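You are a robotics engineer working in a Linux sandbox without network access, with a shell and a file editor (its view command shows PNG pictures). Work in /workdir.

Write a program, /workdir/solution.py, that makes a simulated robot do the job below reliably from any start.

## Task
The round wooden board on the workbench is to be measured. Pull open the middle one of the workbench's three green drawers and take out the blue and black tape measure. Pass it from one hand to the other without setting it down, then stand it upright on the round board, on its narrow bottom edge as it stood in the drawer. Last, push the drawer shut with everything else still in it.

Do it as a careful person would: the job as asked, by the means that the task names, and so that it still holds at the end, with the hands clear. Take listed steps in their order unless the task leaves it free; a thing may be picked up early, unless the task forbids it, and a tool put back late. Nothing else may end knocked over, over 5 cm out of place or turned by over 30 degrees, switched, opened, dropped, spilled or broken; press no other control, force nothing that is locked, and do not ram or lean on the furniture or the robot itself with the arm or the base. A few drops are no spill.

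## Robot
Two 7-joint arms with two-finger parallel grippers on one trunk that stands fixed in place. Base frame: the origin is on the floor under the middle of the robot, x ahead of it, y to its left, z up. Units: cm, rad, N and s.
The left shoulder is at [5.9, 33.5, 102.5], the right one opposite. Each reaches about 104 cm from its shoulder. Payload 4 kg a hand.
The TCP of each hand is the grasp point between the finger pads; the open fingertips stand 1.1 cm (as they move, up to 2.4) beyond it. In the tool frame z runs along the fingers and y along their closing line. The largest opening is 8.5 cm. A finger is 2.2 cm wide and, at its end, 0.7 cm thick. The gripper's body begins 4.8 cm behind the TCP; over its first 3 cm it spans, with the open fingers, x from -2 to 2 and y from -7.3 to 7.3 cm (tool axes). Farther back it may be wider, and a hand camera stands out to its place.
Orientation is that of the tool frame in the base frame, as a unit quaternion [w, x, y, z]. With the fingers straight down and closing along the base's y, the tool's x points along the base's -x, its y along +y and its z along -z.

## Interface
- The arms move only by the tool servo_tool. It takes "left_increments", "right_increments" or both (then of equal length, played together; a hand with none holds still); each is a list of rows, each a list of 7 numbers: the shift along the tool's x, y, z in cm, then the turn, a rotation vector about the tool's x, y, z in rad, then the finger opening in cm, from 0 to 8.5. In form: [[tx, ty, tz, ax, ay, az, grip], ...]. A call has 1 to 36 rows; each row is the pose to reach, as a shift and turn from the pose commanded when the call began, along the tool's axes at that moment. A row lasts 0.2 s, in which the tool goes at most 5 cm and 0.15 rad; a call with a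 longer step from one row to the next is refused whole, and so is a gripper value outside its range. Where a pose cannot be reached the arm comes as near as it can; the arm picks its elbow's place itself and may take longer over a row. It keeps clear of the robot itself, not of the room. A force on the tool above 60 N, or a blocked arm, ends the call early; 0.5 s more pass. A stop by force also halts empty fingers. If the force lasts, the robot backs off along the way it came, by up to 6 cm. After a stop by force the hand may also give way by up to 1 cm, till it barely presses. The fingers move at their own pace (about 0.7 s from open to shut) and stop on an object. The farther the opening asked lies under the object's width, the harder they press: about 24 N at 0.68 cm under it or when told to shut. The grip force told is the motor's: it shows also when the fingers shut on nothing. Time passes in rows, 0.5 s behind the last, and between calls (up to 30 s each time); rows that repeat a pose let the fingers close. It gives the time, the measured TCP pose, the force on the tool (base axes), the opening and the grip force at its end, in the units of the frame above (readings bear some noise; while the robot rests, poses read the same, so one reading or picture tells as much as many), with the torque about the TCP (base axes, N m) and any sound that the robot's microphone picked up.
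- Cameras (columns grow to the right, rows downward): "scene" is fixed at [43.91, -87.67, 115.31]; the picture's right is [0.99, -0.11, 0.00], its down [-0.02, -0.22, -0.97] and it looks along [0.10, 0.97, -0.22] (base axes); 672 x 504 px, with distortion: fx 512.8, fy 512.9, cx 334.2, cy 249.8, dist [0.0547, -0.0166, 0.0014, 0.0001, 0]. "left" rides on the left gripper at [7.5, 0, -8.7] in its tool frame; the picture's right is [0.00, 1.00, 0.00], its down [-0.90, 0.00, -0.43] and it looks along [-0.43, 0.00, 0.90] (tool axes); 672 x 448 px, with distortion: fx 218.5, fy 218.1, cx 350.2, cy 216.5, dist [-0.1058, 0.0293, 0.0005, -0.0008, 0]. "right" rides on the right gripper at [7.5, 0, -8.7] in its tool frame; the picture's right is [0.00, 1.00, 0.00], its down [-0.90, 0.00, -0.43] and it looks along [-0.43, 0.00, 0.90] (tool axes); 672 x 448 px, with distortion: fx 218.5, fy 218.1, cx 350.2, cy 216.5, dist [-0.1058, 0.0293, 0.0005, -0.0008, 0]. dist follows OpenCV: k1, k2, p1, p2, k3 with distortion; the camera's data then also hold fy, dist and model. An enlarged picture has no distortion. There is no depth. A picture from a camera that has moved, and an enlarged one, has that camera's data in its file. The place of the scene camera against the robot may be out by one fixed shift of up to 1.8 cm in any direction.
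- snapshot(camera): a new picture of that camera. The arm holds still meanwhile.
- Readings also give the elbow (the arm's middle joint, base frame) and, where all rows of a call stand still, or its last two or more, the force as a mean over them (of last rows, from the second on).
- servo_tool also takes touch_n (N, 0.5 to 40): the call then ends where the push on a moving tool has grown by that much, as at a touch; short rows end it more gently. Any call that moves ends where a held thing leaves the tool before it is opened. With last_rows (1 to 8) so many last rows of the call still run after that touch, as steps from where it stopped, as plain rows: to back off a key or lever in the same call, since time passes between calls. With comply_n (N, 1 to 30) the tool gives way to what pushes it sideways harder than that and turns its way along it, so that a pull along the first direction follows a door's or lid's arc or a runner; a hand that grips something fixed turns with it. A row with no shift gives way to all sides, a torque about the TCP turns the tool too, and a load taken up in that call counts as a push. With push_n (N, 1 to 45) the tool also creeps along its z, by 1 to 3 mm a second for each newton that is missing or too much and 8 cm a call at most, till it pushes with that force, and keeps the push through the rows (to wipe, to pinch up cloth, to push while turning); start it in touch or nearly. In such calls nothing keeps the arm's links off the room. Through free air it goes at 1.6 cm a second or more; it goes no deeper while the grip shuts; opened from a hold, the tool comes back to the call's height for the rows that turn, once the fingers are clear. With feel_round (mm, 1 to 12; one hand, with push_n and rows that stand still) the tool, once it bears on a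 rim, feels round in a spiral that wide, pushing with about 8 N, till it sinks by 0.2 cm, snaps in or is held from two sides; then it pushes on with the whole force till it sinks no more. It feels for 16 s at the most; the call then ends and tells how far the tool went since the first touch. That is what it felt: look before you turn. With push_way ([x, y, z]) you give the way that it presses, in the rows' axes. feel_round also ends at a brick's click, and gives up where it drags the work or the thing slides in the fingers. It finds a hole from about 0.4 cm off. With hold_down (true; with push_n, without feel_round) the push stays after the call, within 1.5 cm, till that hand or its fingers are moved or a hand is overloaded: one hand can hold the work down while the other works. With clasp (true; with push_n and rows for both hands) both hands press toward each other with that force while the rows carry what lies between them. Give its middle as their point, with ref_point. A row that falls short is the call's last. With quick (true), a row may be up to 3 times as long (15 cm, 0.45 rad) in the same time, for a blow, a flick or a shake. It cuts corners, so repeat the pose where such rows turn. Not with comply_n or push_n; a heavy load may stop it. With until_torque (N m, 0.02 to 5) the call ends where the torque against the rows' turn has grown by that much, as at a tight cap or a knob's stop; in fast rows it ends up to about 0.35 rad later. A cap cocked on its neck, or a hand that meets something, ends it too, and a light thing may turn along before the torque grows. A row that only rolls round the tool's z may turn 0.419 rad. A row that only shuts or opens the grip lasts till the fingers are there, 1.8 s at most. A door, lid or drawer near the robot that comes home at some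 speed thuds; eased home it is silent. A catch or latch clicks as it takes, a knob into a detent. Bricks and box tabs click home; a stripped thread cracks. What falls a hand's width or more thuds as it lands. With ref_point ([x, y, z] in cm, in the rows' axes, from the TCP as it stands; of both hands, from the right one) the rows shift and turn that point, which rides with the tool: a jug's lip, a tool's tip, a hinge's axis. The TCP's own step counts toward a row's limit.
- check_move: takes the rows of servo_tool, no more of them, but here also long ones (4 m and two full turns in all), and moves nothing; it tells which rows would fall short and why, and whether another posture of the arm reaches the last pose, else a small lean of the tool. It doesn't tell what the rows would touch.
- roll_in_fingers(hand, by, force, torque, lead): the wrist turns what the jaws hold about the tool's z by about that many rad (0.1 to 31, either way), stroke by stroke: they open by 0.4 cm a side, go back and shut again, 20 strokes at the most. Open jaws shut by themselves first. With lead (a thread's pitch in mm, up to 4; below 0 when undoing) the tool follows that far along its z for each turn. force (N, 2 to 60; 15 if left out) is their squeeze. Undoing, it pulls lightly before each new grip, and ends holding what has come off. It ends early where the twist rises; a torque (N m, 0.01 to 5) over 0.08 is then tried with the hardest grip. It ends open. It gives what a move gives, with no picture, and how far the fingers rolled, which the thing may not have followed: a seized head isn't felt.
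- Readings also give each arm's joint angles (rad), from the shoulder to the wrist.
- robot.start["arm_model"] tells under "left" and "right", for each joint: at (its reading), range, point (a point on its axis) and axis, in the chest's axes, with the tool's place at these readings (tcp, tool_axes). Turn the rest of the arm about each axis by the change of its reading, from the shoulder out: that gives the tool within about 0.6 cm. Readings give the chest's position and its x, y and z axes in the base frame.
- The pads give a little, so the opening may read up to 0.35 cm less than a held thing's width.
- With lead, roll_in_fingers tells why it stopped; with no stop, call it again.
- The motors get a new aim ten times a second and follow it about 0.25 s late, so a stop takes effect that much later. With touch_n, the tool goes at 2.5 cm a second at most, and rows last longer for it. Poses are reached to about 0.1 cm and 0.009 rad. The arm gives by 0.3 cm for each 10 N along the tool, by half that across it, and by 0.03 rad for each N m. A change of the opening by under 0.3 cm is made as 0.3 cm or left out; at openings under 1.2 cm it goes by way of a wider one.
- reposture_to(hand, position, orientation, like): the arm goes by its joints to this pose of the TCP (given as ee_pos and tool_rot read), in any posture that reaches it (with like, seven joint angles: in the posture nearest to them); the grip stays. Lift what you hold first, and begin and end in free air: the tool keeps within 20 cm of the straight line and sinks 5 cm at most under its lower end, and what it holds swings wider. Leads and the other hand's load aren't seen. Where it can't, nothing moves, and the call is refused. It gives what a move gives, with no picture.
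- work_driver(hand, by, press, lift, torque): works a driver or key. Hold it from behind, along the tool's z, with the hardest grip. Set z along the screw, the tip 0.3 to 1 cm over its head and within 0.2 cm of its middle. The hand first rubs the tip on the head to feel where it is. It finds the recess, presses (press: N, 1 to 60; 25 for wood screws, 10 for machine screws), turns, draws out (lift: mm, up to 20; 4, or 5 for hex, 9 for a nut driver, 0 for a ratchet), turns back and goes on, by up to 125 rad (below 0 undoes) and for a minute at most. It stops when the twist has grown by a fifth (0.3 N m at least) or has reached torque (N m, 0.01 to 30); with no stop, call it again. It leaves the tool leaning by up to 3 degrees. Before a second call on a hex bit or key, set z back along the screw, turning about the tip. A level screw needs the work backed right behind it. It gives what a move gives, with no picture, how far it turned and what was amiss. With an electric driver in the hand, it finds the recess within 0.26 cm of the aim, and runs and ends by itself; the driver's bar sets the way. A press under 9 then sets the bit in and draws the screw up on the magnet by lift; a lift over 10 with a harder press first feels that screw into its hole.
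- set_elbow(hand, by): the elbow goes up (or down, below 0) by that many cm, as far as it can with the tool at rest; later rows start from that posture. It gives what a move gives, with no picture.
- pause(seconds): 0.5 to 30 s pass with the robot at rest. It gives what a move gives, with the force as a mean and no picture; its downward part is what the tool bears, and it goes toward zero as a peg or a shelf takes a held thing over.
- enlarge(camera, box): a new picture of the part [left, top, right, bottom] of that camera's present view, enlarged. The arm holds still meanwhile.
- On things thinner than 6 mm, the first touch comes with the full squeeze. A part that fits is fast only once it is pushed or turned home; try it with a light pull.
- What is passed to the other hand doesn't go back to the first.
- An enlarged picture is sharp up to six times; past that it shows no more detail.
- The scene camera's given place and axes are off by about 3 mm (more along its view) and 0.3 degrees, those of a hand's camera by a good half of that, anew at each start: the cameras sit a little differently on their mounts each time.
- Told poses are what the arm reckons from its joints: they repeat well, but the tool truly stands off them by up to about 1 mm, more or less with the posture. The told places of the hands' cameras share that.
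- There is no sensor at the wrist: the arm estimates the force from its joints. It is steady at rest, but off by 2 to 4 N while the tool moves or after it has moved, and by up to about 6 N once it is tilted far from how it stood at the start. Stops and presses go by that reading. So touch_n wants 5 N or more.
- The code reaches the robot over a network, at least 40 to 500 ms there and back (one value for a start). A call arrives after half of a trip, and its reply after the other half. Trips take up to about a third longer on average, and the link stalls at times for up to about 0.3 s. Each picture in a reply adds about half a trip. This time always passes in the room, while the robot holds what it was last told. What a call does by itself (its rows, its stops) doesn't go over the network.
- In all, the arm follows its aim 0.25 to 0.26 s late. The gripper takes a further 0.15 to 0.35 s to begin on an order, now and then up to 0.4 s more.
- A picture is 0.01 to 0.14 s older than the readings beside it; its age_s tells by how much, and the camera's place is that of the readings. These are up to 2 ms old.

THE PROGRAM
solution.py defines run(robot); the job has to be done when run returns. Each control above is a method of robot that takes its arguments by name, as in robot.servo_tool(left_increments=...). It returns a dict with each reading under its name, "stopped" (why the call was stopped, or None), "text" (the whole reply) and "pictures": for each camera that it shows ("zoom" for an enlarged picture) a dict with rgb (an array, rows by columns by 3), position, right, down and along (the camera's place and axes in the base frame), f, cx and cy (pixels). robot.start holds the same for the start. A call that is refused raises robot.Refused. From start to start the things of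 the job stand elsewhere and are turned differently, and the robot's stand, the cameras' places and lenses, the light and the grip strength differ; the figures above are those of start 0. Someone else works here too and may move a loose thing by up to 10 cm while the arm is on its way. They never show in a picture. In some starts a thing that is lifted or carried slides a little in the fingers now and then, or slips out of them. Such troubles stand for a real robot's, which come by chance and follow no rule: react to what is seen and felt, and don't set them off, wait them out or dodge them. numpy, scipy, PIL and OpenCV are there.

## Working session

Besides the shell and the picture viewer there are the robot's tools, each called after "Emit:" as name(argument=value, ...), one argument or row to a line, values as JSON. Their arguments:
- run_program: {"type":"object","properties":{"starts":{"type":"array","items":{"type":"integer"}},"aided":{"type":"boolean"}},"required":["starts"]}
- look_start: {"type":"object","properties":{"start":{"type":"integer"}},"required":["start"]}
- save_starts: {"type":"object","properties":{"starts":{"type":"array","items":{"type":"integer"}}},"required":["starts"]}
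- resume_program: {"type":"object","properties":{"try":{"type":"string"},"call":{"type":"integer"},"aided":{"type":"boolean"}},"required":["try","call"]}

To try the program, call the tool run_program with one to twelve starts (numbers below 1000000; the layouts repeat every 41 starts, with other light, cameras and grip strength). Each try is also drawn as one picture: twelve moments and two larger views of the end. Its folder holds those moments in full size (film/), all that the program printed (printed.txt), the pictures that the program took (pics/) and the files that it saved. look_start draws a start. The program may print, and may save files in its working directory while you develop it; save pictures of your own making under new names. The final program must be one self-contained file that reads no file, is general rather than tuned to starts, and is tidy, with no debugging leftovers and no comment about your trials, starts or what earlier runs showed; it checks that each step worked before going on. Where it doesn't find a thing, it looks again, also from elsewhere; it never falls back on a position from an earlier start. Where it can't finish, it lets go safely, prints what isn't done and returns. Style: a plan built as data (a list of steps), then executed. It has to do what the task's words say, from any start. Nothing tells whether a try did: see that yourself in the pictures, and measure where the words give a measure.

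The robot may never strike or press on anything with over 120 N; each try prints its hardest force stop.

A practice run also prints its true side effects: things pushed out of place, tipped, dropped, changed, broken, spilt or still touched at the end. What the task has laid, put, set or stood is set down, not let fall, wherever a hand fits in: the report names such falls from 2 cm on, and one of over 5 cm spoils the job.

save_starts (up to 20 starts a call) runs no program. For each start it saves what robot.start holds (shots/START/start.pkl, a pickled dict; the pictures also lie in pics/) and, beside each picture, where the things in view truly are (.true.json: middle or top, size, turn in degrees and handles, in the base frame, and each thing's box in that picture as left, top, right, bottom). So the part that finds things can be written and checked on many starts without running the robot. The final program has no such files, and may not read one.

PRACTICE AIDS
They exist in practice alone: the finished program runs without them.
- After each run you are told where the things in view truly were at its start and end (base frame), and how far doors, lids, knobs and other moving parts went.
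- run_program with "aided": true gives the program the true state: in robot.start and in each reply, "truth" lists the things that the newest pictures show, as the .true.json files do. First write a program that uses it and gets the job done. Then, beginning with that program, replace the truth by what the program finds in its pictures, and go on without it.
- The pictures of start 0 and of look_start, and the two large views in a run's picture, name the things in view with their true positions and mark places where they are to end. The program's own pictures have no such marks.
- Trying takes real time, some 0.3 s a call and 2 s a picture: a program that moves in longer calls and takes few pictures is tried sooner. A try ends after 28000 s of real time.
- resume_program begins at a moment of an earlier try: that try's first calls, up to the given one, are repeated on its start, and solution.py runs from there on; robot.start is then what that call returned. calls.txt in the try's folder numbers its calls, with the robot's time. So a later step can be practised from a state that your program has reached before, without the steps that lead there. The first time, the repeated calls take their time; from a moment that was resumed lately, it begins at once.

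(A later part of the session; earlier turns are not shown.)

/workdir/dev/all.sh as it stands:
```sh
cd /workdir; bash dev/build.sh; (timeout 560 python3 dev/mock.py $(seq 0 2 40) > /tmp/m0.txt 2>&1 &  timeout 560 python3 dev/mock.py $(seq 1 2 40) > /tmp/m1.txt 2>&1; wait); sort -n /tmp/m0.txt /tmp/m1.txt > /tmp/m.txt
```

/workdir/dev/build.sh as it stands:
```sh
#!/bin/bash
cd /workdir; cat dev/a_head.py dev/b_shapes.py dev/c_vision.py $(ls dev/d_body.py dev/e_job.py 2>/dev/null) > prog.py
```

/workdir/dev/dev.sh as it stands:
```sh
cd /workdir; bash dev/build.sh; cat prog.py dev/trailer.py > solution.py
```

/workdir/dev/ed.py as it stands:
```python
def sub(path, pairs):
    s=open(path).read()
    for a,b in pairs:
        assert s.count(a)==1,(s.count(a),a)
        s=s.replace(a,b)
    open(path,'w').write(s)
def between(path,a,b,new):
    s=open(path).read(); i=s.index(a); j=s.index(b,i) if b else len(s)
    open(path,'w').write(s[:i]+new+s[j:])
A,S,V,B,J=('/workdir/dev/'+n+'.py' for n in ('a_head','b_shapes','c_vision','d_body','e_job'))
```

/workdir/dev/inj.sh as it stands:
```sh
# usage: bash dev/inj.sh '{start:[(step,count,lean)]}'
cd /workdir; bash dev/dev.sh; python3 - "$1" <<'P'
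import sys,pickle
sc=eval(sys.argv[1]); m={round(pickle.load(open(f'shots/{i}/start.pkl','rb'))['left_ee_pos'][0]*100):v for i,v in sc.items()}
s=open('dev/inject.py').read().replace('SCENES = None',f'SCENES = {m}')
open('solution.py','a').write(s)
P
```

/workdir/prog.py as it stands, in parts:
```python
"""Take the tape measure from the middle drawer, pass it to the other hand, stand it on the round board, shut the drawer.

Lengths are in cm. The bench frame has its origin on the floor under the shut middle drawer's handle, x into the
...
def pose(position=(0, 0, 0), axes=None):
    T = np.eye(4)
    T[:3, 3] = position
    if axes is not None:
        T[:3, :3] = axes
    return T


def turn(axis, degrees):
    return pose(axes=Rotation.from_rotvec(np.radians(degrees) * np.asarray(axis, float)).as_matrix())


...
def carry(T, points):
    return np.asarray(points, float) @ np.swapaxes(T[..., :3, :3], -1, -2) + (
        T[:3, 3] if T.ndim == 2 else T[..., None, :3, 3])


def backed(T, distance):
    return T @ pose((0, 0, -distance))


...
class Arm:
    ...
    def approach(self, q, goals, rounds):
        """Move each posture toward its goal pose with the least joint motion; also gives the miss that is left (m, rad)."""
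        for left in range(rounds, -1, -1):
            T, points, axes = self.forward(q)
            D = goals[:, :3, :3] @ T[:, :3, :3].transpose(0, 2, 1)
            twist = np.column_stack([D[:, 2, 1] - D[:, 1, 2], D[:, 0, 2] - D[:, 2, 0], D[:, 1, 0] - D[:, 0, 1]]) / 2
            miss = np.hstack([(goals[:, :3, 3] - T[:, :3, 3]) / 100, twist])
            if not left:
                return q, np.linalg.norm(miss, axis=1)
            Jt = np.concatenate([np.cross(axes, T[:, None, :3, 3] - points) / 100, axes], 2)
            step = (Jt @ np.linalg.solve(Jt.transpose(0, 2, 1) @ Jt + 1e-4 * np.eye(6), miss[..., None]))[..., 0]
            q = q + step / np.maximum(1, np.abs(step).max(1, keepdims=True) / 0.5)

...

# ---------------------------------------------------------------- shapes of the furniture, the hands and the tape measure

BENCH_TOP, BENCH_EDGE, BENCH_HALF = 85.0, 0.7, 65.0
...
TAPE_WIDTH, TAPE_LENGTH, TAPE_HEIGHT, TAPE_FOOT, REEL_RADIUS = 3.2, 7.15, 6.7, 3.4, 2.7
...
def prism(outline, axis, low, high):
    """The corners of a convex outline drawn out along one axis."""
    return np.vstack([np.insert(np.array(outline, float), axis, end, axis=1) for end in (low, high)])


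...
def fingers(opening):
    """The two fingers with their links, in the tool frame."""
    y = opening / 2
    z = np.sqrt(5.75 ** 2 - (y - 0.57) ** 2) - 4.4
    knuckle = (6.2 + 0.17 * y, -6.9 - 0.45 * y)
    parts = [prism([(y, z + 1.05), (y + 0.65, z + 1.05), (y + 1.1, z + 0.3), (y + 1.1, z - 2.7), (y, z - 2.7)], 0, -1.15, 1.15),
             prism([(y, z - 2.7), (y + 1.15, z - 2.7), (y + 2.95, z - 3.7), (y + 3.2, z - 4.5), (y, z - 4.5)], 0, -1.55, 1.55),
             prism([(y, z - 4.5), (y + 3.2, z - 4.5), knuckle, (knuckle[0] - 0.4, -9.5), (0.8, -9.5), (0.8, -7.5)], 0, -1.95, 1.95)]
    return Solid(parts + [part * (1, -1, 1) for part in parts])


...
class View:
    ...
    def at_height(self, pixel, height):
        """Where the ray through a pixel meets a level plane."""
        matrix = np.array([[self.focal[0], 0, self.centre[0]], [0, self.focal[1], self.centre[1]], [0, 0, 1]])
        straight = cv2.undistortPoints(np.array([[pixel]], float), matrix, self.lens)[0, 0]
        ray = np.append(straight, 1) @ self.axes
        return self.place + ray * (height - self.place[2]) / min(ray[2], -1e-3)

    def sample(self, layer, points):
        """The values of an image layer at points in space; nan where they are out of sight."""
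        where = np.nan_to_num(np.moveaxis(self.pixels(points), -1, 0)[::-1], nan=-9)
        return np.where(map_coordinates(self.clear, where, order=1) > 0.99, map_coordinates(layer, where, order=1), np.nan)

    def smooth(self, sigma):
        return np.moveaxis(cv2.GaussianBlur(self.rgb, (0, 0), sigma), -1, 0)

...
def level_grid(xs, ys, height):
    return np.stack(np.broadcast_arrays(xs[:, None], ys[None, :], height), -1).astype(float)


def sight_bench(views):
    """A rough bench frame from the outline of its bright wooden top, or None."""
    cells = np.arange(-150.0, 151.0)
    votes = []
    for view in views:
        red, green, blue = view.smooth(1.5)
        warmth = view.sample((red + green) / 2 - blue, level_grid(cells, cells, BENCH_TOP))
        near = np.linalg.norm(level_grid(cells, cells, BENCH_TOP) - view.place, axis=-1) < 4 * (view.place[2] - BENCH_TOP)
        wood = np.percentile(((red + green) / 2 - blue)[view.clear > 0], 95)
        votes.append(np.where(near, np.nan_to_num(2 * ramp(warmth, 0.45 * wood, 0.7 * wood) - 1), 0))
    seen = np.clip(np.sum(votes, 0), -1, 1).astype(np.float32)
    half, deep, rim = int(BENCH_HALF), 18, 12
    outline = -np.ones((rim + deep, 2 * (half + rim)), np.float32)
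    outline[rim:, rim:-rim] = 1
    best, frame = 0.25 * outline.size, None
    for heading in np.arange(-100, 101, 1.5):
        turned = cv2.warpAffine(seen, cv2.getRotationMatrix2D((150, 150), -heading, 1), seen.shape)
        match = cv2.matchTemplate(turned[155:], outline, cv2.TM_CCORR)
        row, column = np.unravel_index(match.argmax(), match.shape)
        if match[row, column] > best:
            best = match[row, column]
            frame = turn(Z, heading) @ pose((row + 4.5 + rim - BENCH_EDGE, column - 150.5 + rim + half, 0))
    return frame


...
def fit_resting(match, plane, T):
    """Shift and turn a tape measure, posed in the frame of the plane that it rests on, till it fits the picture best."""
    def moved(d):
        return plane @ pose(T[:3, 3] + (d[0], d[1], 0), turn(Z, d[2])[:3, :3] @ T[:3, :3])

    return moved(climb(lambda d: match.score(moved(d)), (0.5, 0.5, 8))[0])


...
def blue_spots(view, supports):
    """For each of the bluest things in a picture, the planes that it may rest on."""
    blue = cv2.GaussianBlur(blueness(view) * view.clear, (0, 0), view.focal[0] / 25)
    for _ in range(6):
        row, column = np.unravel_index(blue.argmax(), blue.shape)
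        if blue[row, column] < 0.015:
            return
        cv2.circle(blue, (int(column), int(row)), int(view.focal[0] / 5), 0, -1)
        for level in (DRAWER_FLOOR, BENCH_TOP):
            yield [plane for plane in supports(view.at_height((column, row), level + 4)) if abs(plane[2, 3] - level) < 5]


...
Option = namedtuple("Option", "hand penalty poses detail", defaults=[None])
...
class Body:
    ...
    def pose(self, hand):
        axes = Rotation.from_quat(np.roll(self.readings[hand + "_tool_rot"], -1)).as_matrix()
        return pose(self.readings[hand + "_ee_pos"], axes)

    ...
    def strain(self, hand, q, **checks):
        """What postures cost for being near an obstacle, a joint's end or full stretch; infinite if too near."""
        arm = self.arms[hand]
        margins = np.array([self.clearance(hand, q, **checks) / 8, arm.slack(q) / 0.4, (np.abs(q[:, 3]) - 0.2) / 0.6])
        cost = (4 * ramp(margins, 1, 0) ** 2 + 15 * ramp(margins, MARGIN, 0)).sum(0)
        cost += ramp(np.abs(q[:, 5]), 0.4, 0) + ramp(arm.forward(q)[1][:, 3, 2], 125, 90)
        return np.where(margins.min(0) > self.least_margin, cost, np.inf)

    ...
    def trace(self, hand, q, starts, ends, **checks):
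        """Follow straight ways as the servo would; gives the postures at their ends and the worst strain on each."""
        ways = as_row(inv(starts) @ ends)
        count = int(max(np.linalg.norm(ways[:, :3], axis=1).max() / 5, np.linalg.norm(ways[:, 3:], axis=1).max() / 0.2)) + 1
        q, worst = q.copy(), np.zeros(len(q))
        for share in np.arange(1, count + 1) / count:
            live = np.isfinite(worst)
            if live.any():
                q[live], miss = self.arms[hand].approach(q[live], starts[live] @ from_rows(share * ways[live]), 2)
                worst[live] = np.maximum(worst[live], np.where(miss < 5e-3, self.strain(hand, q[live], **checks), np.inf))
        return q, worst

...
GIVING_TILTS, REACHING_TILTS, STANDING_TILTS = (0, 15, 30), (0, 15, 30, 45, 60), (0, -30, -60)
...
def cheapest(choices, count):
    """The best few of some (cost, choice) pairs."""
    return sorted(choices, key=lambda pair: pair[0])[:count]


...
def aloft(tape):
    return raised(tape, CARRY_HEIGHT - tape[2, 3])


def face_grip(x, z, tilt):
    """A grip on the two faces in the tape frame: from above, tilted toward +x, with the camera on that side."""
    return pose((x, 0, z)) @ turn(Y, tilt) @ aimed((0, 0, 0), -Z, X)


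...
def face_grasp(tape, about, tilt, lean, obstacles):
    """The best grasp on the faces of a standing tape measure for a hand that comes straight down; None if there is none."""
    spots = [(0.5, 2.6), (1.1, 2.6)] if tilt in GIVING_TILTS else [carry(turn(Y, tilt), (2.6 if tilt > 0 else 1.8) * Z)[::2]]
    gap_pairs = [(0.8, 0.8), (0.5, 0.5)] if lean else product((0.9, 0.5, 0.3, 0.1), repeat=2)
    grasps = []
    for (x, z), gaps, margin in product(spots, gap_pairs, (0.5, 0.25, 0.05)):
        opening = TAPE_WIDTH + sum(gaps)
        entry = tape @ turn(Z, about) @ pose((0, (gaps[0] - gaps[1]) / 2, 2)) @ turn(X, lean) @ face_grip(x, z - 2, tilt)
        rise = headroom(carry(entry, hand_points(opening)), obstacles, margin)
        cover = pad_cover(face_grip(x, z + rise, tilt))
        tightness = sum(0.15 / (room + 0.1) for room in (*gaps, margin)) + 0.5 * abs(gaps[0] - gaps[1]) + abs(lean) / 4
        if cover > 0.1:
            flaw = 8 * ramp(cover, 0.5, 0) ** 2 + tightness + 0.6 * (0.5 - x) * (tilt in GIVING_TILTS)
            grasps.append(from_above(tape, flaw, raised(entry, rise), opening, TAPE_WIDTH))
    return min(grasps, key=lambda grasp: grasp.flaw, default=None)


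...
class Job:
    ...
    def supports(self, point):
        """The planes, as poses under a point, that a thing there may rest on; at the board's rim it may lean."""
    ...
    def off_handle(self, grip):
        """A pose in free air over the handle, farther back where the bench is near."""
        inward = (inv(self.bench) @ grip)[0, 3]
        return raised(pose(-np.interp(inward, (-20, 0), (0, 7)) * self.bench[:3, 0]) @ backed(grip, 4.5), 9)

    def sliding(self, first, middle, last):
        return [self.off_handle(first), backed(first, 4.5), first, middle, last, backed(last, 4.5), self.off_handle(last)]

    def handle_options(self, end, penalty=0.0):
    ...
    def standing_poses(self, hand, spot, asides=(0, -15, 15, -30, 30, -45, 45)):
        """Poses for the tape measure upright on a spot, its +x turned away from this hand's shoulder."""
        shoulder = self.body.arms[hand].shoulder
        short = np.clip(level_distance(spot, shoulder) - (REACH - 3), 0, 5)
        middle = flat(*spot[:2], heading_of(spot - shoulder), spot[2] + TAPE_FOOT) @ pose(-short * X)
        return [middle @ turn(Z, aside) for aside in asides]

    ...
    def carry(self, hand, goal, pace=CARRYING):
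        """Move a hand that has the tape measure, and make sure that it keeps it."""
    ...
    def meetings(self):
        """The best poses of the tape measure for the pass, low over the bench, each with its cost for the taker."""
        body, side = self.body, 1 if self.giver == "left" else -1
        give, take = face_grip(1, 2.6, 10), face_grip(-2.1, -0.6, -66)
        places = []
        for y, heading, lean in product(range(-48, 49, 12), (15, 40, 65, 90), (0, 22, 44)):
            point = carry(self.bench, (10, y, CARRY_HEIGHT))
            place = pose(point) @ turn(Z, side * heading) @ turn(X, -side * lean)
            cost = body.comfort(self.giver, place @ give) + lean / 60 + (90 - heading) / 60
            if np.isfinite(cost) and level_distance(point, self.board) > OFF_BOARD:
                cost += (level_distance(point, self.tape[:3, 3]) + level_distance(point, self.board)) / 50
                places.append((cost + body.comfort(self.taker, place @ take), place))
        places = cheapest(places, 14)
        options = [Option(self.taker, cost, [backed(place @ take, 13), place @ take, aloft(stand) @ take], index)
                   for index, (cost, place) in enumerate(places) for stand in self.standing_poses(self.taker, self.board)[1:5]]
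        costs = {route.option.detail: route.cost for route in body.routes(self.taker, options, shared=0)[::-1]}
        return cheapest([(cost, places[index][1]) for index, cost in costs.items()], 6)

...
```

```bash
cd /workdir && cat > /tmp/e.py <<'EOF'
import sys; sys.path.insert(0,'dev')
from ed import *
sub(A,[('''"""Take the tape measure from the middle drawer, pass it to the other hand, stand it on the round board, shut the drawer.
''','''"""Take the tape measure from the middle drawer, pass it between the hands, stand it on the board, shut the drawer.
'''),
('''"""Move each posture toward its goal pose with the least joint motion; also gives the miss that is left (m, rad)."""''',
 '''"""Move each posture toward its goal pose with the least joint motion; also gives the miss left (m, rad)."""''')])
sub(S,[('''# ---------------------------------------------------------------- shapes of the furniture, the hands and the tape measure''',
'''# ---------------------------------------------------------------- shapes of the room, the hands and the tape measure'''),
('''    parts = [prism([(y, z + 1.05), (y + 0.65, z + 1.05), (y + 1.1, z + 0.3), (y + 1.1, z - 2.7), (y, z - 2.7)], 0, -1.15, 1.15),
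             prism([(y, z - 2.7), (y + 1.15, z - 2.7), (y + 2.95, z - 3.7), (y + 3.2, z - 4.5), (y, z - 4.5)], 0, -1.55, 1.55),
             prism([(y, z - 4.5), (y + 3.2, z - 4.5), knuckle, (knuckle[0] - 0.4, -9.5), (0.8, -9.5), (0.8, -7.5)], 0, -1.95, 1.95)]
''','''    pad = [(y, z + 1.05), (y + 0.65, z + 1.05), (y + 1.1, z + 0.3), (y + 1.1, z - 2.7), (y, z - 2.7)]
    root = [(y, z - 2.7), (y + 1.15, z - 2.7), (y + 2.95, z - 3.7), (y + 3.2, z - 4.5), (y, z - 4.5)]
    link = [(y, z - 4.5), (y + 3.2, z - 4.5), knuckle, (knuckle[0] - 0.4, -9.5), (0.8, -9.5), (0.8, -7.5)]
    parts = [prism(pad, 0, -1.15, 1.15), prism(root, 0, -1.55, 1.55), prism(link, 0, -1.95, 1.95)]
''')])
sub(V,[('''        return np.where(map_coordinates(self.clear, where, order=1) > 0.99, map_coordinates(layer, where, order=1), np.nan)
''','''        in_sight = map_coordinates(self.clear, where, order=1) > 0.99
        return np.where(in_sight, map_coordinates(layer, where, order=1), np.nan)
'''),
('''    votes = []
    for view in views:
        red, green, blue = view.smooth(1.5)
        warmth = view.sample((red + green) / 2 - blue, level_grid(cells, cells, BENCH_TOP))
        near = np.linalg.norm(level_grid(cells, cells, BENCH_TOP) - view.place, axis=-1) < 4 * (view.place[2] - BENCH_TOP)
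''','''    grid, votes = level_grid(cells, cells, BENCH_TOP), []
    for view in views:
        red, green, blue = view.smooth(1.5)
        warmth = view.sample((red + green) / 2 - blue, grid)
        near = np.linalg.norm(grid - view.place, axis=-1) < 4 * (view.place[2] - BENCH_TOP)
'''),
('''"""Shift and turn a tape measure, posed in the frame of the plane that it rests on, till it fits the picture best."""''',
 '''"""Shift and turn a tape measure, posed in the frame of the plane under it, till it fits the picture best."""'''),
('''            yield [plane for plane in supports(view.at_height((column, row), level + 4)) if abs(plane[2, 3] - level) < 5]
''','''            planes = supports(view.at_height((column, row), level + 4))
            yield [plane for plane in planes if abs(plane[2, 3] - level) < 5]
''')])
sub(B,[('''        count = int(max(np.linalg.norm(ways[:, :3], axis=1).max() / 5, np.linalg.norm(ways[:, 3:], axis=1).max() / 0.2)) + 1
''','''        count = int((np.linalg.norm(ways.reshape(-1, 2, 3), axis=2) / (5, 0.2)).max()) + 1
'''),
('''                worst[live] = np.maximum(worst[live], np.where(miss < 5e-3, self.strain(hand, q[live], **checks), np.inf))
''','''                strain = np.where(miss < 5e-3, self.strain(hand, q[live], **checks), np.inf)
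                worst[live] = np.maximum(worst[live], strain)
''')])
sub(J,[('''    """The best grasp on the faces of a standing tape measure for a hand that comes straight down; None if there is none."""
    spots = [(0.5, 2.6), (1.1, 2.6)] if tilt in GIVING_TILTS else [carry(turn(Y, tilt), (2.6 if tilt > 0 else 1.8) * Z)[::2]]
''','''    """The best grasp on the faces of a standing tape measure for a hand that comes straight down, or None."""
    on_axis = carry(turn(Y, tilt), (2.6 if tilt > 0 else 1.8) * Z)[::2]
    spots = [(0.5, 2.6), (1.1, 2.6)] if tilt in GIVING_TILTS else [on_axis]
'''),
('''        opening = TAPE_WIDTH + sum(gaps)
        entry = tape @ turn(Z, about) @ pose((0, (gaps[0] - gaps[1]) / 2, 2)) @ turn(X, lean) @ face_grip(x, z - 2, tilt)
''','''        opening, aside = TAPE_WIDTH + sum(gaps), (gaps[0] - gaps[1]) / 2
        entry = tape @ turn(Z, about) @ pose((0, aside, 2)) @ turn(X, lean) @ face_grip(x, z - 2, tilt)
'''),
('''sum(0.15 / (room + 0.1) for room in (*gaps, margin)) + 0.5 * abs(gaps[0] - gaps[1]) + abs(lean) / 4''',
 '''sum(0.15 / (room + 0.1) for room in (*gaps, margin)) + abs(aside) + abs(lean) / 4'''),
('''        return [self.off_handle(first), backed(first, 4.5), first, middle, last, backed(last, 4.5), self.off_handle(last)]
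''','''        to, fro = ([self.off_handle(grip), backed(grip, 4.5), grip] for grip in (first, last))
        return [*to, middle, *fro[::-1]]
'''),
('''        places = cheapest(places, 14)
        options = [Option(self.taker, cost, [backed(place @ take, 13), place @ take, aloft(stand) @ take], index)
                   for index, (cost, place) in enumerate(places) for stand in self.standing_poses(self.taker, self.board)[1:5]]
''','''        places, stands = cheapest(places, 14), self.standing_poses(self.taker, self.board)[1:5]
        options = [Option(self.taker, cost, [backed(place @ take, 13), place @ take, aloft(stand) @ take], index)
                   for index, (cost, place) in enumerate(places) for stand in stands]
''')])
EOF
python3 /tmp/e.py; awk 'length>120 {print FILENAME": "FNR": "$0}' dev/[a-e]_*.py
```

```text
dev/e_job.py: 540:         """Carry the tape measure upright to over a spot, or that far short of it and facing it; gives its pose there."""
```

```bash
cd /workdir && cat > /tmp/e.py <<'EOF'
import sys; sys.path.insert(0,'dev')
from ed import *
sub(J,[('''"""Carry the tape measure upright to over a spot, or that far short of it and facing it; gives its pose there."""''',
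'''"""Carry the tape measure upright to over a spot, or so far short of it and facing it; gives its pose there."""''')])
EOF
python3 /tmp/e.py; awk 'length>120 {print FILENAME": "FNR": "$0}' dev/[a-e]_*.py; export OMP_NUM_THREADS=1 OPENBLAS_NUM_THREADS=1; time bash dev/all.sh; cat /tmp/m.txt | cut -c1-200
```

```text
0 [9.9, 12.8, 178] find:l3.9,r1.5 open:l1.1,r1.7,r0.2,l0.5 s=28 open: take:r1.7s,l5.5 pass:r1.2 stan:l0.3,r3.6,r1.6 clea:r1.2s shut:l1.2s,r1.4 clea:l0.4 t=129 n=54 cpu=10
1 [14.3, 10.1, 60] find:l4.0,r1.5 open:l1.8,r1.1,l0.2,r0.6 s=28 open: take:r0.2,r1.8s,l2.9 pass:r0.6 stan:l0.3,r3.4,r0.5 clea:r0.6s shut:l2.0s,r1.6s clea:r1.2s t=136 n=58 cpu=11
2 [12.7, 9.1, -2] find:l3.1s,r1.5 open:l3.5,r3.1,l0.2,r0.5 s=23 open: take:r0.3,r2.5s,l3.4 pass:r1.3 stan:l0.3,r2.5,r1.3 clea:r0.4 shut:l2.0s,r1.4s clea:r1.2s t=132 n=56 cpu=11
3 [13.6, 8.4, -169] find:l3.5s,r2.0s open:l2.8,r3.6,r0.2,l0.6 s=23 open: take:r1.9,l3.3s pass:r0.4 stan:l0.4,r1.8,r0.5 clea:r0.2 shut:l1.4s,r2.0s clea:l1.2s t=142 n=58 cpu=10
4 [10.4, 12.5, -155] find:l3.5s,r1.7 open:l2.2,r1.1,l0.5,r0.5 s=28 open: take:r0.2,r1.8s,l5.5s pass:r1.3s stan:l0.4,r2.6,r0.7 clea:l0.1,r0.4 shut:l2.2s,r1.3s clea:r0.8 t=139 n=58 cpu=11
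5 [11.6, 12.2, 160] find:l4.2s,r2.8 open:l1.1,r0.4,l0.2,r0.5 s=30 open: take:r0.2,r2.4s,l3.8 pass:r0.7s stan:l0.3,r1.9,r0.2 clea:r0.2 shut:l1.9s,r1.4s clea:r0.4 t=130 n=55 cpu=11
6 [10.4, 11.5, -176] find:l4.3s,r2.6 open:l1.3,r0.5,l0.3,r0.6 s=30 open: take:r0.1,r2.0,l3.4 pass:r1.6s stan:l0.3,r2.6,r1.1 clea:r0.4 shut:l2.0s,r1.4s clea:r1.0s t=134 n=56 cpu=11
7 [10.6, 9.7, -17] find:l3.1s,r1.4 open:l3.6,r2.7,l0.3,r0.6 s=23 open: take:r0.2,r2.5s,l3.1 pass:r1.9s stan:l0.2,r2.6,r1.4 clea:r0.4 shut:l2.0s,r1.4s clea:r1.2s t=132 n=56 cpu=10
8 [16.5, 4.9, 91] find:l3.0s,r1.5 open:l3.5,r3.1,l0.2,r0.5 s=23 open:l-,r0.3,r0.3 take:r0.3,r2.2s,l2.7 pass:r0.7s stan:l0.3,r1.6,r0.1 clea:r0.5 shut:l4.6s,r4.3,l-,r1.1s clea:r1.1s t=172 n=77 cpu=11
9 [13, 8.8, -177] find:l3.9,r1.9 open:l0.5,r0.9,r0.3,l0.5 s=30 open: take:r2.4s,l3.3s pass:r0.7s stan:l0.2,r1.8,r0.2 clea:r0.2 shut:l1.3s,r1.9s clea:l0.4 t=130 n=55 cpu=10
10 [15.2, 8.3, -89] find:l2.4,r2.9 open:l-,r2.0,l0.4,r0.7 s=28 open: take:l2.2s,r3.4s pass:l0.8s stan:r0.5s,l1.6,l0.5 clea:l1.0s shut:l2.9s,r1.7s clea:r0.3 t=139 n=57 cpu=9
11 [10.4, 12.1, 118] find:l2.6,r1.5 open:l4.9s,r2.8,l0.3,r0.6 s=23 open: take:r0.1,r2.2,l3.5s pass:r0.6s stan:l0.2,r1.8,r0.2 clea:r0.2 shut:l2.7s,r1.4s clea:r0.8 t=130 n=55 cpu=10
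12 [16.1, -7.3, 93] find:l3.8,r2.8 open:l1.0,r0.4,l0.2,r0.6 s=30 open: take:r0.2,r2.1,l2.6 pass:r1.5s stan:l0.3,r3.3,r0.9 clea:r0.4 shut:l1.9s,r1.3s clea:r1.0s t=137 n=56 cpu=10
13 [12.4, 9.3, 130] find:l-,r1.9s open:l2.0s,r4.6s,r0.2,l0.9 s=29 open: take:r5.6s,l6.9 pass:r2.8s stan:l0.3,r2.5,r1.1 clea:r1.1s shut:l1.3s,r2.1s clea:l0.4 t=145 n=57 cpu=8
14 [10, 12.1, 68] find:l3.7s,r3.8 open:l0.7,r-,l1.3s s=30 open: take:r4.6s,l13.5 pass:r2.2s stan:l0.5s,r2.2,r1.2 clea:r0.4 shut:l0.8,r- clea:l0.3 t=135 n=55 cpu=8
15 [11.48, 11.14, 119.0] find:l4.2s,r1.6 open:l2.8,r-,r0.3,l0.6 s=23 open: take:r1.6s,l2.4 pass:r0.6s stan:l0.3,r2.2,r0.1 clea:r0.8s shut:l1.5s,r2.3s clea:l0.3 t=128 n=55 cpu=10
16 [10.9, 7.6, 172] find:l1.6,r1.6 open:l4.5,r2.8,l0.2,r0.6 s=23 open: take:r0.1,r2.8,l3.6 pass:r1.8s stan:l0.3,r2.8,r1.4 clea:r0.5 shut:l2.8s,r0.7 clea:r0.3 t=126 n=54 cpu=10
17 [13.5, 11.9, 138] find:l4.3s,r2.8 open:l1.5,r0.5,l0.3,r0.8 s=30 open: take:r0.1,r2.1,l2.6 pass:r0.5 stan:l0.3,r1.8,r0.5 clea:r0.5 shut:l2.0s,r1.0 clea:r0.6 t=127 n=53 cpu=10
18 [11.2, 12.2, -100] find:l3.5s,r1.5 open:l2.6,r3.3,r0.2,l0.6 s=24 open: take:r2.2s,l4.2s pass:r1.4 stan:l0.9,r2.4,r1.4 clea:r0.7 shut:l1.3s,r1.7 clea:l0.4 t=129 n=55 cpu=10
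19 [12, 9.9, 90] find:l3.0,r2.8 open:l-,r1.1,l0.2,r0.9 s=30 open: take:r0.2,r2.8s,l3.3 pass:r1.7 stan:l0.2,r3.2,r1.8 clea:r0.9s shut:l2.6s,r1.0 clea:r0.3 t=131 n=54 cpu=10
20 [13.92, 7.51, -19.0] find:l4.1s,r1.5 open:l1.8,r4.8,r0.2,l0.6 s=28 open: take:r1.7s,l2.8 pass:r0.6s stan:l0.3,r2.3,r0.1 clea:r0.7 shut:l2.0s,r1.1s clea:r1.1s t=132 n=55 cpu=10
21 [10.04, 11.77, -62.0] find:l3.1s,r1.4 open:l3.5,r3.0,l0.2,r0.5 s=23 open: take:r0.2,r1.6s,l3.0 pass:r0.6s stan:l0.3,r2.1,r0.1 clea:r0.7s shut:l2.0s,r1.6s clea:r1.2s t=132 n=56 cpu=10
22 [13.3, 13.91, 171.0] find:l3.5,r1.8 open:l1.8,r1.3,l0.2,r0.5 s=28 open: take:r0.2,l4.4,r2.3s,l4.0 pass:r1.7 stan:l0.3,r3.3,r2.1 clea:r1.2s shut:l2.0s,r1.0 clea:r0.3 t=155 n=65 cpu=13
23 [12.37, 7.89, 28.0] find:l2.3,r2.8 open:l-,r2.1,l0.4,r0.7 s=28 open: take:r0.1,r1.7,l2.4 pass:r0.7s stan:l0.3,r2.0,r0.6 clea:r0.5 shut:l2.8s,r1.1 clea:r0.6 t=133 n=53 cpu=10
24 [13.43, 12.14, 159.0] find:l3.5s,r1.7 open:l1.9,r1.1,l0.2,r0.6 s=28 open: take:r0.1,r1.7s,l3.3 pass:r0.6s stan:l0.3,r1.8,r0.2 clea:r0.2 shut:l2.0s,r1.4s clea:r0.8 t=130 n=54 cpu=10
25 [14.5, 11.26, 132.0] find:l3.6s,r1.8 open:l1.9,r1.1,l0.2,r0.5 s=28 open: take:r0.2,r2.2s,l2.8 pass:r0.7s stan:l0.3,r1.9,r0.3 clea:r0.2 shut:l2.0s,r1.3s clea:r0.8 t=131 n=54 cpu=10
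26 [15.9, -2.9, -92] find:l2.4,r3.1 open:l-,r3.3s,l0.3,r0.9 s=23 open: take:l4.8s,r7.7s pass:l1.2s stan:r0.7s,l2.5,l0.0 clea:l0.7 shut:l2.0s,r1.6s clea:l0.1,r0.4 t=143 n=60 cpu=9
27 [11.27, 11.67, -172.0] find:l3.0,r1.6 open:l4.5,r3.8,l0.2,r0.7 s=23 open: take:l0.2,l2.4s,r5.2 pass:l1.5 stan:r0.2,l2.2,l1.3 clea:l0.6 shut:l2.9s,r1.3s clea:r0.3 t=128 n=54 cpu=10
28 [16.09, 13.08, -168.0] find:l3.2,r1.5 open:l2.8,r-,r0.2,l0.6 s=23 open:l0.3,r-,l0.3 take:l3.5,r1.6s,l3.4s pass:r0.6s stan:l0.5,r2.6,r0.0 clea:r0.3 shut:l4.4,r4.6s,l0.6,r- clea:l1.1s t=185 n=85 cpu=
29 [15.93, 12.3, 172] find:l2.1,r1.5 open:l4.4,r3.8,l0.2,r0.7 s=23 open:l-,r0.3,r0.3 take:r0.1,r2.7s,l5.3 pass:r0.9s stan:l0.3,r1.9,r0.4 clea:r0.2 shut:l5.1s,r4.5s,l-,r1.2s clea:r1.1s t=171 n=77 cpu=1
30 [13.8, 12.4, -175] find:l3.6s,r1.7 open:l1.9,r1.8,l0.2,r0.6 s=28 open: take:r0.1,r1.3,l4.3 pass:r1.2 stan:l0.3,r3.2,r1.2 clea:r0.3 shut:l2.0s,r1.4s clea:r0.9 t=129 n=54 cpu=10
31 [14.2, 8.5, 180] find:l3.1s,r1.4 open:l3.5,r3.2,l0.2,r0.5 s=23 open: take:r0.2,r1.9s,l3.4s pass:r0.6s stan:l0.4,r1.6,r0.1 clea:r0.2 shut:l1.8,r1.3s clea:r1.2s t=134 n=58 cpu=10
32 [16.5, 13.4, 174] find:l2.3,r1.5 open:l4.5,r3.3,l0.4,r0.5 s=23 open:l-,r0.3,r0.3 take:r0.2,l3.3,r2.2s,l3.4 pass:r2.0s stan:l0.3,r2.4,r1.0 clea:r0.4 shut:l4.8,r4.8s,l-,r0.6 clea:r1.1s t=195 n=87 cpu
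33 [12.6, 12.3, -99] find:l2.6s,r2.8 open:l-,r2.0,l0.3,r0.6 s=28 open: take:r0.2,r2.7,l3.6 pass:r1.8 stan:l0.4,r2.6,r1.5 clea:r0.4 shut:l3.0s,r0.9 clea:r0.8 t=130 n=54 cpu=10
34 [20.67, 13.3, 171] find:l3.1s,r1.5 open:l3.5,r2.9,l0.2,r0.5 s=23 open:l-,r0.3,r0.3 take:r0.3,l3.4,r2.1s,l3.5 pass:r1.4 stan:l0.3,r2.3,r1.2 clea:r0.6 shut:l4.3,r5.1s,l1.5,r- clea:l0.3 t=184 n=83 cpu
35 [12.1, 8.1, 18] find:l1.8,r1.5 open:l4.3,r2.8,l0.2,r0.5 s=23 open: take:l1.8s,r2.9 pass:l1.5s stan:r0.2,l3.0,l1.3 clea:l0.5 shut:l2.7s,r1.3s clea:r0.3 t=124 n=54 cpu=10
36 [13.05, 13.2, -13] find:l3.9,r1.4 open:l2.4,r4.0,r0.2,l0.6 s=24 open: take:l4.0,r1.8s,l3.4 pass:r1.4 stan:l2.6,r2.6,r1.4 clea:r0.5 shut:l1.2s,r2.2s clea:l0.3 t=144 n=62 cpu=13
37 [11.45, 11.7, -13] find:l3.4s,r1.4 open:l2.8,r3.5,r0.2,l0.6 s=23 open: take:r1.5s,l3.3 pass:r1.2s stan:l0.9,r3.5,r0.8 clea:r0.2 shut:l1.2s,r2.1s clea:l0.4 t=120 n=52 cpu=10
38 [10.7, 11.2, -79] find:l3.1s,r1.5 open:l3.6,r3.0,l0.3,r0.5 s=23 open: take:r0.2,r1.5s,l2.7 pass:r0.6s stan:l0.3,r2.4,r0.3 clea:r0.4 shut:l1.9s,r1.4s clea:r0.9 t=129 n=54 cpu=10
39 [11.8, 8.7, -32] find:l2.5,r1.6 open:l4.8s,r2.8,l0.3,r0.5 s=23 open: take:r0.1,r1.6s,l2.2 pass:r1.5s stan:l0.2,r2.8,r1.0 clea:r0.4 shut:l3.0s,r0.7 clea:r0.3 t=126 n=54 cpu=10
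40 [14.2, 6.6, -1] find:l1.8,r1.5 open:l3.5,r3.2,l0.2,r0.5 s=23 open: take:r0.2,r2.3,l4.0s pass:r0.9s stan:l0.4,r1.3,r0.2 clea:r0.3 shut:l2.2s,r1.1s clea:r0.9 t=137 n=57 cpu=10
real	3m50.275s
user	7m8.566s
sys	0m1.218s
```

```bash
cd /workdir && grep -c -i "not done\|error\|trace" /tmp/m.txt; bash dev/inj.sh '{15:[("take",2,45)],33:[("stan",1,50)],6:[("take",2,45)],20:[("stan",2,50)],24:[("take",2,-45)],9:[("pass",1,40)]}'; tail -3 solution.py
```

```text
0


Job.carry = _carry
```

Emit:
run_program(
  starts=[15,33,6,20,24,9],
  aided=true,
)

```text
start 15: the program ran to its end; ended at 412 s after 169 calls; force stops 0; side effects: tape tipped; tape was dropped, not set down; tape measure was let fall 20 cm into its place; picture: runs/028_start15/film.png
truly, at the start (base frame, cm): measuring drawer middle [71.9, -7.0, 71.5], slid to 0.0 (shut 0.0, open 32.0); cherry cheese board middle [71.1, -19.3, 86.0], turned 89.0 degrees
truly, at the end (base frame, cm): measuring drawer middle [42.4, -7.0, 71.5], slid to 29.45 (shut 0.0, open 32.0); tape measure middle [40.9, 5.2, 71.9], turned -159.0 degrees; cherry cheese board middle [71.1, -19.3, 86.0], turned 89.0 degrees; folding rule middle [42.1, -10.0, 70.3], turned 90.0 degrees; pencil middle [33.1, -12.0, 69.0], turned 95.0 degrees; ruler middle [48.6, -7.0, 68.7], turned 90.0 degrees; outside callipers middle [56.6, -7.6, 68.9], turned 90.0 degrees; calliper leg middle [60.0, -9.4, 68.9], turned to 0.0 degrees (shut 0.0, open 70.0)
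truly, parts that move: measuring drawer slides from 0 (shut) to 320 (open) mm: 0 at the start, 0 to 294.5 on the way, 294.5 at the end; abrasives drawer slides from 0 (shut) to 320 (open) mm: 0 at the start, 0 to 0 on the way, 0 at the end; finishes cupboard door turns from 0 (shut) to 105 (open) degrees: 0 at the start, 0 to 0 on the way, 0 at the end; calliper leg turns from 0 (shut) to 70 (open) degrees: 0 at the start, 0 to 0 on the way, 0 at the end
[24 64s] INJECT [('take', 2, 45)] at [-10.63  11.12  93.  ]
[26 68s] serv left heard: thud
take the tape measure out: the tape measure slipped from the left hand
take the tape measure out: the tape measure could not be gripped
take the tape measure out: the tape measure could not be gripped
take the tape measure out: the tape measure could not be gripped
take the tape measure out: the tape measure could not be gripped
take the tape measure out: the tape measure could not be gripped
Not done: take the tape measure out; pass it to the other hand; stand it on the round board; move the hands away; push the drawer shut; clear the hands

start 33: the program ran to its end; ended at 219 s after 86 calls; force stops 0; side effects: none; picture: runs/028_start33/film.png
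truly, at the start (base frame, cm): measuring drawer middle [76.9, 13.0, 71.5], slid to 0.0 (shut 0.0, open 32.0); cherry cheese board middle [93.6, -3.0, 86.0], turned 81.0 degrees
truly, at the end (base frame, cm): measuring drawer middle [76.9, 13.0, 71.5], slid to 0.0 (shut 0.0, open 32.0); tape measure middle [93.8, -2.8, 90.3], turned 4.0 degrees; cherry cheese board middle [93.6, -3.0, 86.0], turned 81.0 degrees; red-capped centre marker middle [30.5, 95.2, 107.2], turned 0.0 degrees; hex key middle [33.5, 95.6, 97.4], turned 0.0 degrees; steel drift pin middle [29.2, 93.4, 93.2], turned 0.0 degrees; speed dial middle [26.0, 98.6, 117.5], turned to 54.0 degrees (shut 0.0, open 270.0); rest clamp lever middle [63.3, 87.2, 95.0], turned to 0.0 degrees (shut 0.0, open 70.0); tool rest middle [60.4, 93.3, 103.6], turned to -0.0 degrees (shut -30.0, open 10.0); belt door middle [16.8, 97.4, 103.0], turned to 0.0 degrees (shut 0.0, open 85.0)
truly, parts that move: measuring drawer slides from 0 (shut) to 320 (open) mm: 0 at the start, 0 to 275 on the way, 0 at the end; lathe parts drawer slides from 0 (shut) to 320 (open) mm: 0 at the start, 0 to 0 on the way, 0 at the end; belt door turns from 0 (shut) to 85 (open) degrees: 0 at the start, 0 to 0 on the way, 0 at the end; speed dial turns from 0 (shut) to 270 (open) degrees: 54 at the start, 54 to 54 on the way, 54 at the end; direction switch turns from 0 (shut) to 90 (open) degrees: 0 at the start, 0 to 0 on the way, 0 at the end; lathe spindle turns from 0 (shut) to 360 (open) degrees: -0 at the start, -0 to -0 on the way, -0 at the end; tool rest turns from -30 (shut) to 10 (open) degrees: -0 at the start, -0 to -0 on the way, -0 at the end; calliper leg turns from 0 (shut) to 70 (open) degrees: 0 at the start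, 0 to 0 on the way, 0 at the end
[40 104s] INJECT [('stan', 1, 50)] at [26.57 -5.37 93.  ]
stand it on the round board: the tape measure slipped from the right hand
Done.

start 6: the program ran to its end; ended at 320 s after 123 calls; force stops 0; side effects: none; picture: runs/028_start6/film.png
truly, at the start (base frame, cm): measuring drawer middle [81.9, 3.0, 71.5], slid to 0.0 (shut 0.0, open 32.0); cherry cheese board middle [89.1, -3.8, 86.0], turned 98.0 degrees
truly, at the end (base frame, cm): measuring drawer middle [81.9, 3.0, 71.5], slid to -0.0 (shut 0.0, open 32.0); tape measure middle [88.4, -3.6, 90.3], turned -24.0 degrees; cherry cheese board middle [89.1, -3.8, 86.0], turned 98.0 degrees
truly, parts that move: measuring drawer slides from 0 (shut) to 320 (open) mm: 0 at the start, 0 to 294.8 on the way, -0 at the end; lathe parts drawer slides from 0 (shut) to 320 (open) mm: 0 at the start, 0 to 0 on the way, 0 at the end; tool rest turns from -30 (shut) to 10 (open) degrees: -0 at the start, -0 to -0 on the way, -0 at the end; rest clamp lever turns from 0 (shut) to 70 (open) degrees: 0 at the start, 0 to 0 on the way, 0 at the end; calliper leg turns from 0 (shut) to 70 (open) degrees: 0 at the start, 0 to 0 on the way, 0 at the end
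[25 68s] INJECT [('take', 2, 45)] at [-18.5   11.54  92.8 ]
[27 72s] serv left heard: thud
take the tape measure out: the tape measure slipped from the left hand
Done.

start 20: the program ran to its end; ended at 284 s after 108 calls; force stops 0; side effects: none; picture: runs/028_start20/film.png
truly, at the start (base frame, cm): measuring drawer middle [76.9, 3.0, 71.5], slid to 0.0 (shut 0.0, open 32.0); cherry cheese board middle [77.6, -13.2, 86.0], turned 60.0 degrees
truly, at the end (base frame, cm): measuring drawer middle [76.9, 3.0, 71.5], slid to 0.0 (shut 0.0, open 32.0); tape measure middle [77.8, -13.4, 90.3], turned -14.0 degrees; cherry cheese board middle [77.6, -13.2, 86.0], turned 60.0 degrees; hook magnet middle [34.0, 86.6, 107.7], turned 0.0 degrees; hex key middle [33.5, 85.6, 97.4], turned 0.0 degrees; steel drift pin middle [29.2, 83.4, 93.2], turned 0.0 degrees; belt door middle [16.8, 87.4, 103.0], turned to 0.0 degrees (shut 0.0, open 85.0); round magnet middle [35.0, 86.8, 88.4], turned 0.0 degrees; tool rest middle [60.4, 83.4, 103.6], turned to -0.0 degrees (shut -30.0, open 10.0); rest clamp lever middle [63.3, 77.2, 95.0], turned to 0.0 degrees (shut 0.0, open 70.0); start button middle [18.0, 90.1, 118.8], slid to -0.0 (shut 0.0, open 0.4); stop button middle [13.0, 90.1, 118.8], slid to -0.0 (shut 0.0, open 0.4); belt tension lever middle [1.5, 79.1, 96.8], turned to -0.0 degrees (shut 0.0, open 22.0); base clamp lever middle [62.8, 75.3, 80.6], turned to 0.0 degrees (shut 0.0, open 60.0)
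truly, parts that move: measuring drawer slides from 0 (shut) to 320 (open) mm: 0 at the start, 0 to 276.4 on the way, 0 at the end; lathe parts drawer slides from 0 (shut) to 320 (open) mm: 0 at the start, 0 to 0 on the way, 0 at the end; calliper leg turns from 0 (shut) to 70 (open) degrees: 0 at the start, 0 to 0 on the way, 0 at the end; abrasives drawer slides from 0 (shut) to 320 (open) mm: 0 at the start, 0 to 0 on the way, 0 at the end; belt door turns from 0 (shut) to 85 (open) degrees: 0 at the start, 0 to 0 on the way, 0 at the end; tool rest turns from -30 (shut) to 10 (open) degrees: -0 at the start, -0 to -0 on the way, -0 at the end; rest clamp lever turns from 0 (shut) to 70 (open) degrees: 0 at the start, 0 to 0 on the way, 0 at the end; belt tension lever turns from 0 (shut) to 22 (open) degrees: -0 at the start, -0 to -0 on the way, -0 at the end
[40 102s] INJECT [('stan', 2, 50)] at [ 22.  -16.6  93. ]
stand it on the round board: the tape measure slipped from the right hand
Done.

start 24: the program ran to its end; ended at 398 s after 143 calls; force stops 0; side effects: none; picture: runs/028_start24/film.png
truly, at the start (base frame, cm): measuring drawer middle [76.9, 8.0, 71.5], slid to 0.0 (shut 0.0, open 32.0); cherry cheese board middle [86.0, -2.4, 86.0], turned -2.0 degrees
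truly, at the end (base frame, cm): measuring drawer middle [76.9, 8.0, 71.5], slid to -0.0 (shut 0.0, open 32.0); tape measure middle [86.0, -2.0, 90.3], turned 141.0 degrees; cherry cheese board middle [86.0, -2.4, 86.0], turned -2.0 degrees; belt door middle [16.8, 92.4, 103.0], turned to 0.0 degrees (shut 0.0, open 85.0); tool rest middle [60.4, 88.3, 103.6], turned to -0.0 degrees (shut -30.0, open 10.0); rest clamp lever middle [63.3, 82.2, 95.0], turned to 0.0 degrees (shut 0.0, open 70.0); stop button middle [13.0, 95.1, 118.8], slid to -0.0 (shut 0.0, open 0.4); belt tension lever middle [1.5, 84.1, 96.8], turned to -0.0 degrees (shut 0.0, open 22.0)
truly, parts that move: measuring drawer slides from 0 (shut) to 320 (open) mm: 0 at the start, 0 to 275.9 on the way, -0 at the end; speed dial turns from 0 (shut) to 270 (open) degrees: 54 at the start, 54 to 54 on the way, 54 at the end; belt door turns from 0 (shut) to 85 (open) degrees: 0 at the start, 0 to 0 on the way, 0 at the end; tool rest turns from -30 (shut) to 10 (open) degrees: -0 at the start, -0 to -0 on the way, -0 at the end; rest clamp lever turns from 0 (shut) to 70 (open) degrees: 0 at the start, 0 to 0 on the way, 0 at the end; start button slides from 0 (shut) to 4 (open) mm: -0 at the start, -0 to -0 on the way, -0 at the end; stop button slides from 0 (shut) to 4 (open) mm: -0 at the start, -0 to -0 on the way, -0 at the end; belt tension lever turns from 0 (shut) to 22 (open) degrees: -0 at the start, -0 to -0 on the way, -0 at the end
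[25 69s] INJECT [('take', 2, -45)] at [-13.96  12.15  93.  ]
take the tape measure out: the tape measure slipped from the left hand
[86 237s] serv right stopped in row 6 (right hand): the held thing left the tool; the commanded pose is now the measured one
take the tape measure out: the tape measure slipped from the right hand
Done.

start 9: the program ran to its end; ended at 245 s after 95 calls; force stops 0; side effects: none; picture: runs/028_start9/film.png
truly, at the start (base frame, cm): measuring drawer middle [81.9, -2.0, 71.5], slid to 0.0 (shut 0.0, open 32.0); cherry cheese board middle [93.6, -16.6, 86.0], turned 151.0 degrees
truly, at the end (base frame, cm): measuring drawer middle [81.9, -2.0, 71.5], slid to -0.0 (shut 0.0, open 32.0); tape measure middle [93.5, -15.8, 90.3], turned -153.0 degrees; cherry cheese board middle [93.6, -16.6, 86.0], turned 151.0 degrees; steel drift pin middle [34.2, 78.5, 93.2], turned 0.0 degrees; rest clamp lever middle [68.3, 72.2, 95.0], turned to 0.0 degrees (shut 0.0, open 70.0); tool rest middle [65.4, 78.4, 103.6], turned to -0.0 degrees (shut -30.0, open 10.0)
truly, parts that move: measuring drawer slides from 0 (shut) to 320 (open) mm: 0 at the start, 0 to 296.4 on the way, -0 at the end; calliper leg turns from 0 (shut) to 70 (open) degrees: 0 at the start, 0 to 0 on the way, 0 at the end; lathe parts drawer slides from 0 (shut) to 320 (open) mm: 0 at the start, 0 to 0 on the way, 0 at the end; rest clamp lever turns from 0 (shut) to 70 (open) degrees: 0 at the start, 0 to 0 on the way, 0 at the end; tool rest turns from -30 (shut) to 10 (open) degrees: -0 at the start, -0 to -0 on the way, -0 at the end
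[27 76s] INJECT [('pass', 1, 40)] at [10. -0. 93.]
pass it to the other hand: the tape measure slipped from the left hand
[41 110s] REFUSED reposture_to it found no way there; nothing moved
[42 110s] REFUSED reposture_to it found no way there; nothing moved
[51 141s] serv left left hand out of reach, approached as far as the arm can: row 4 (row 4: joint 4 at its end (1 is at the shoulder); short by 0.8 cm and 0.0 rad)
Done.
```

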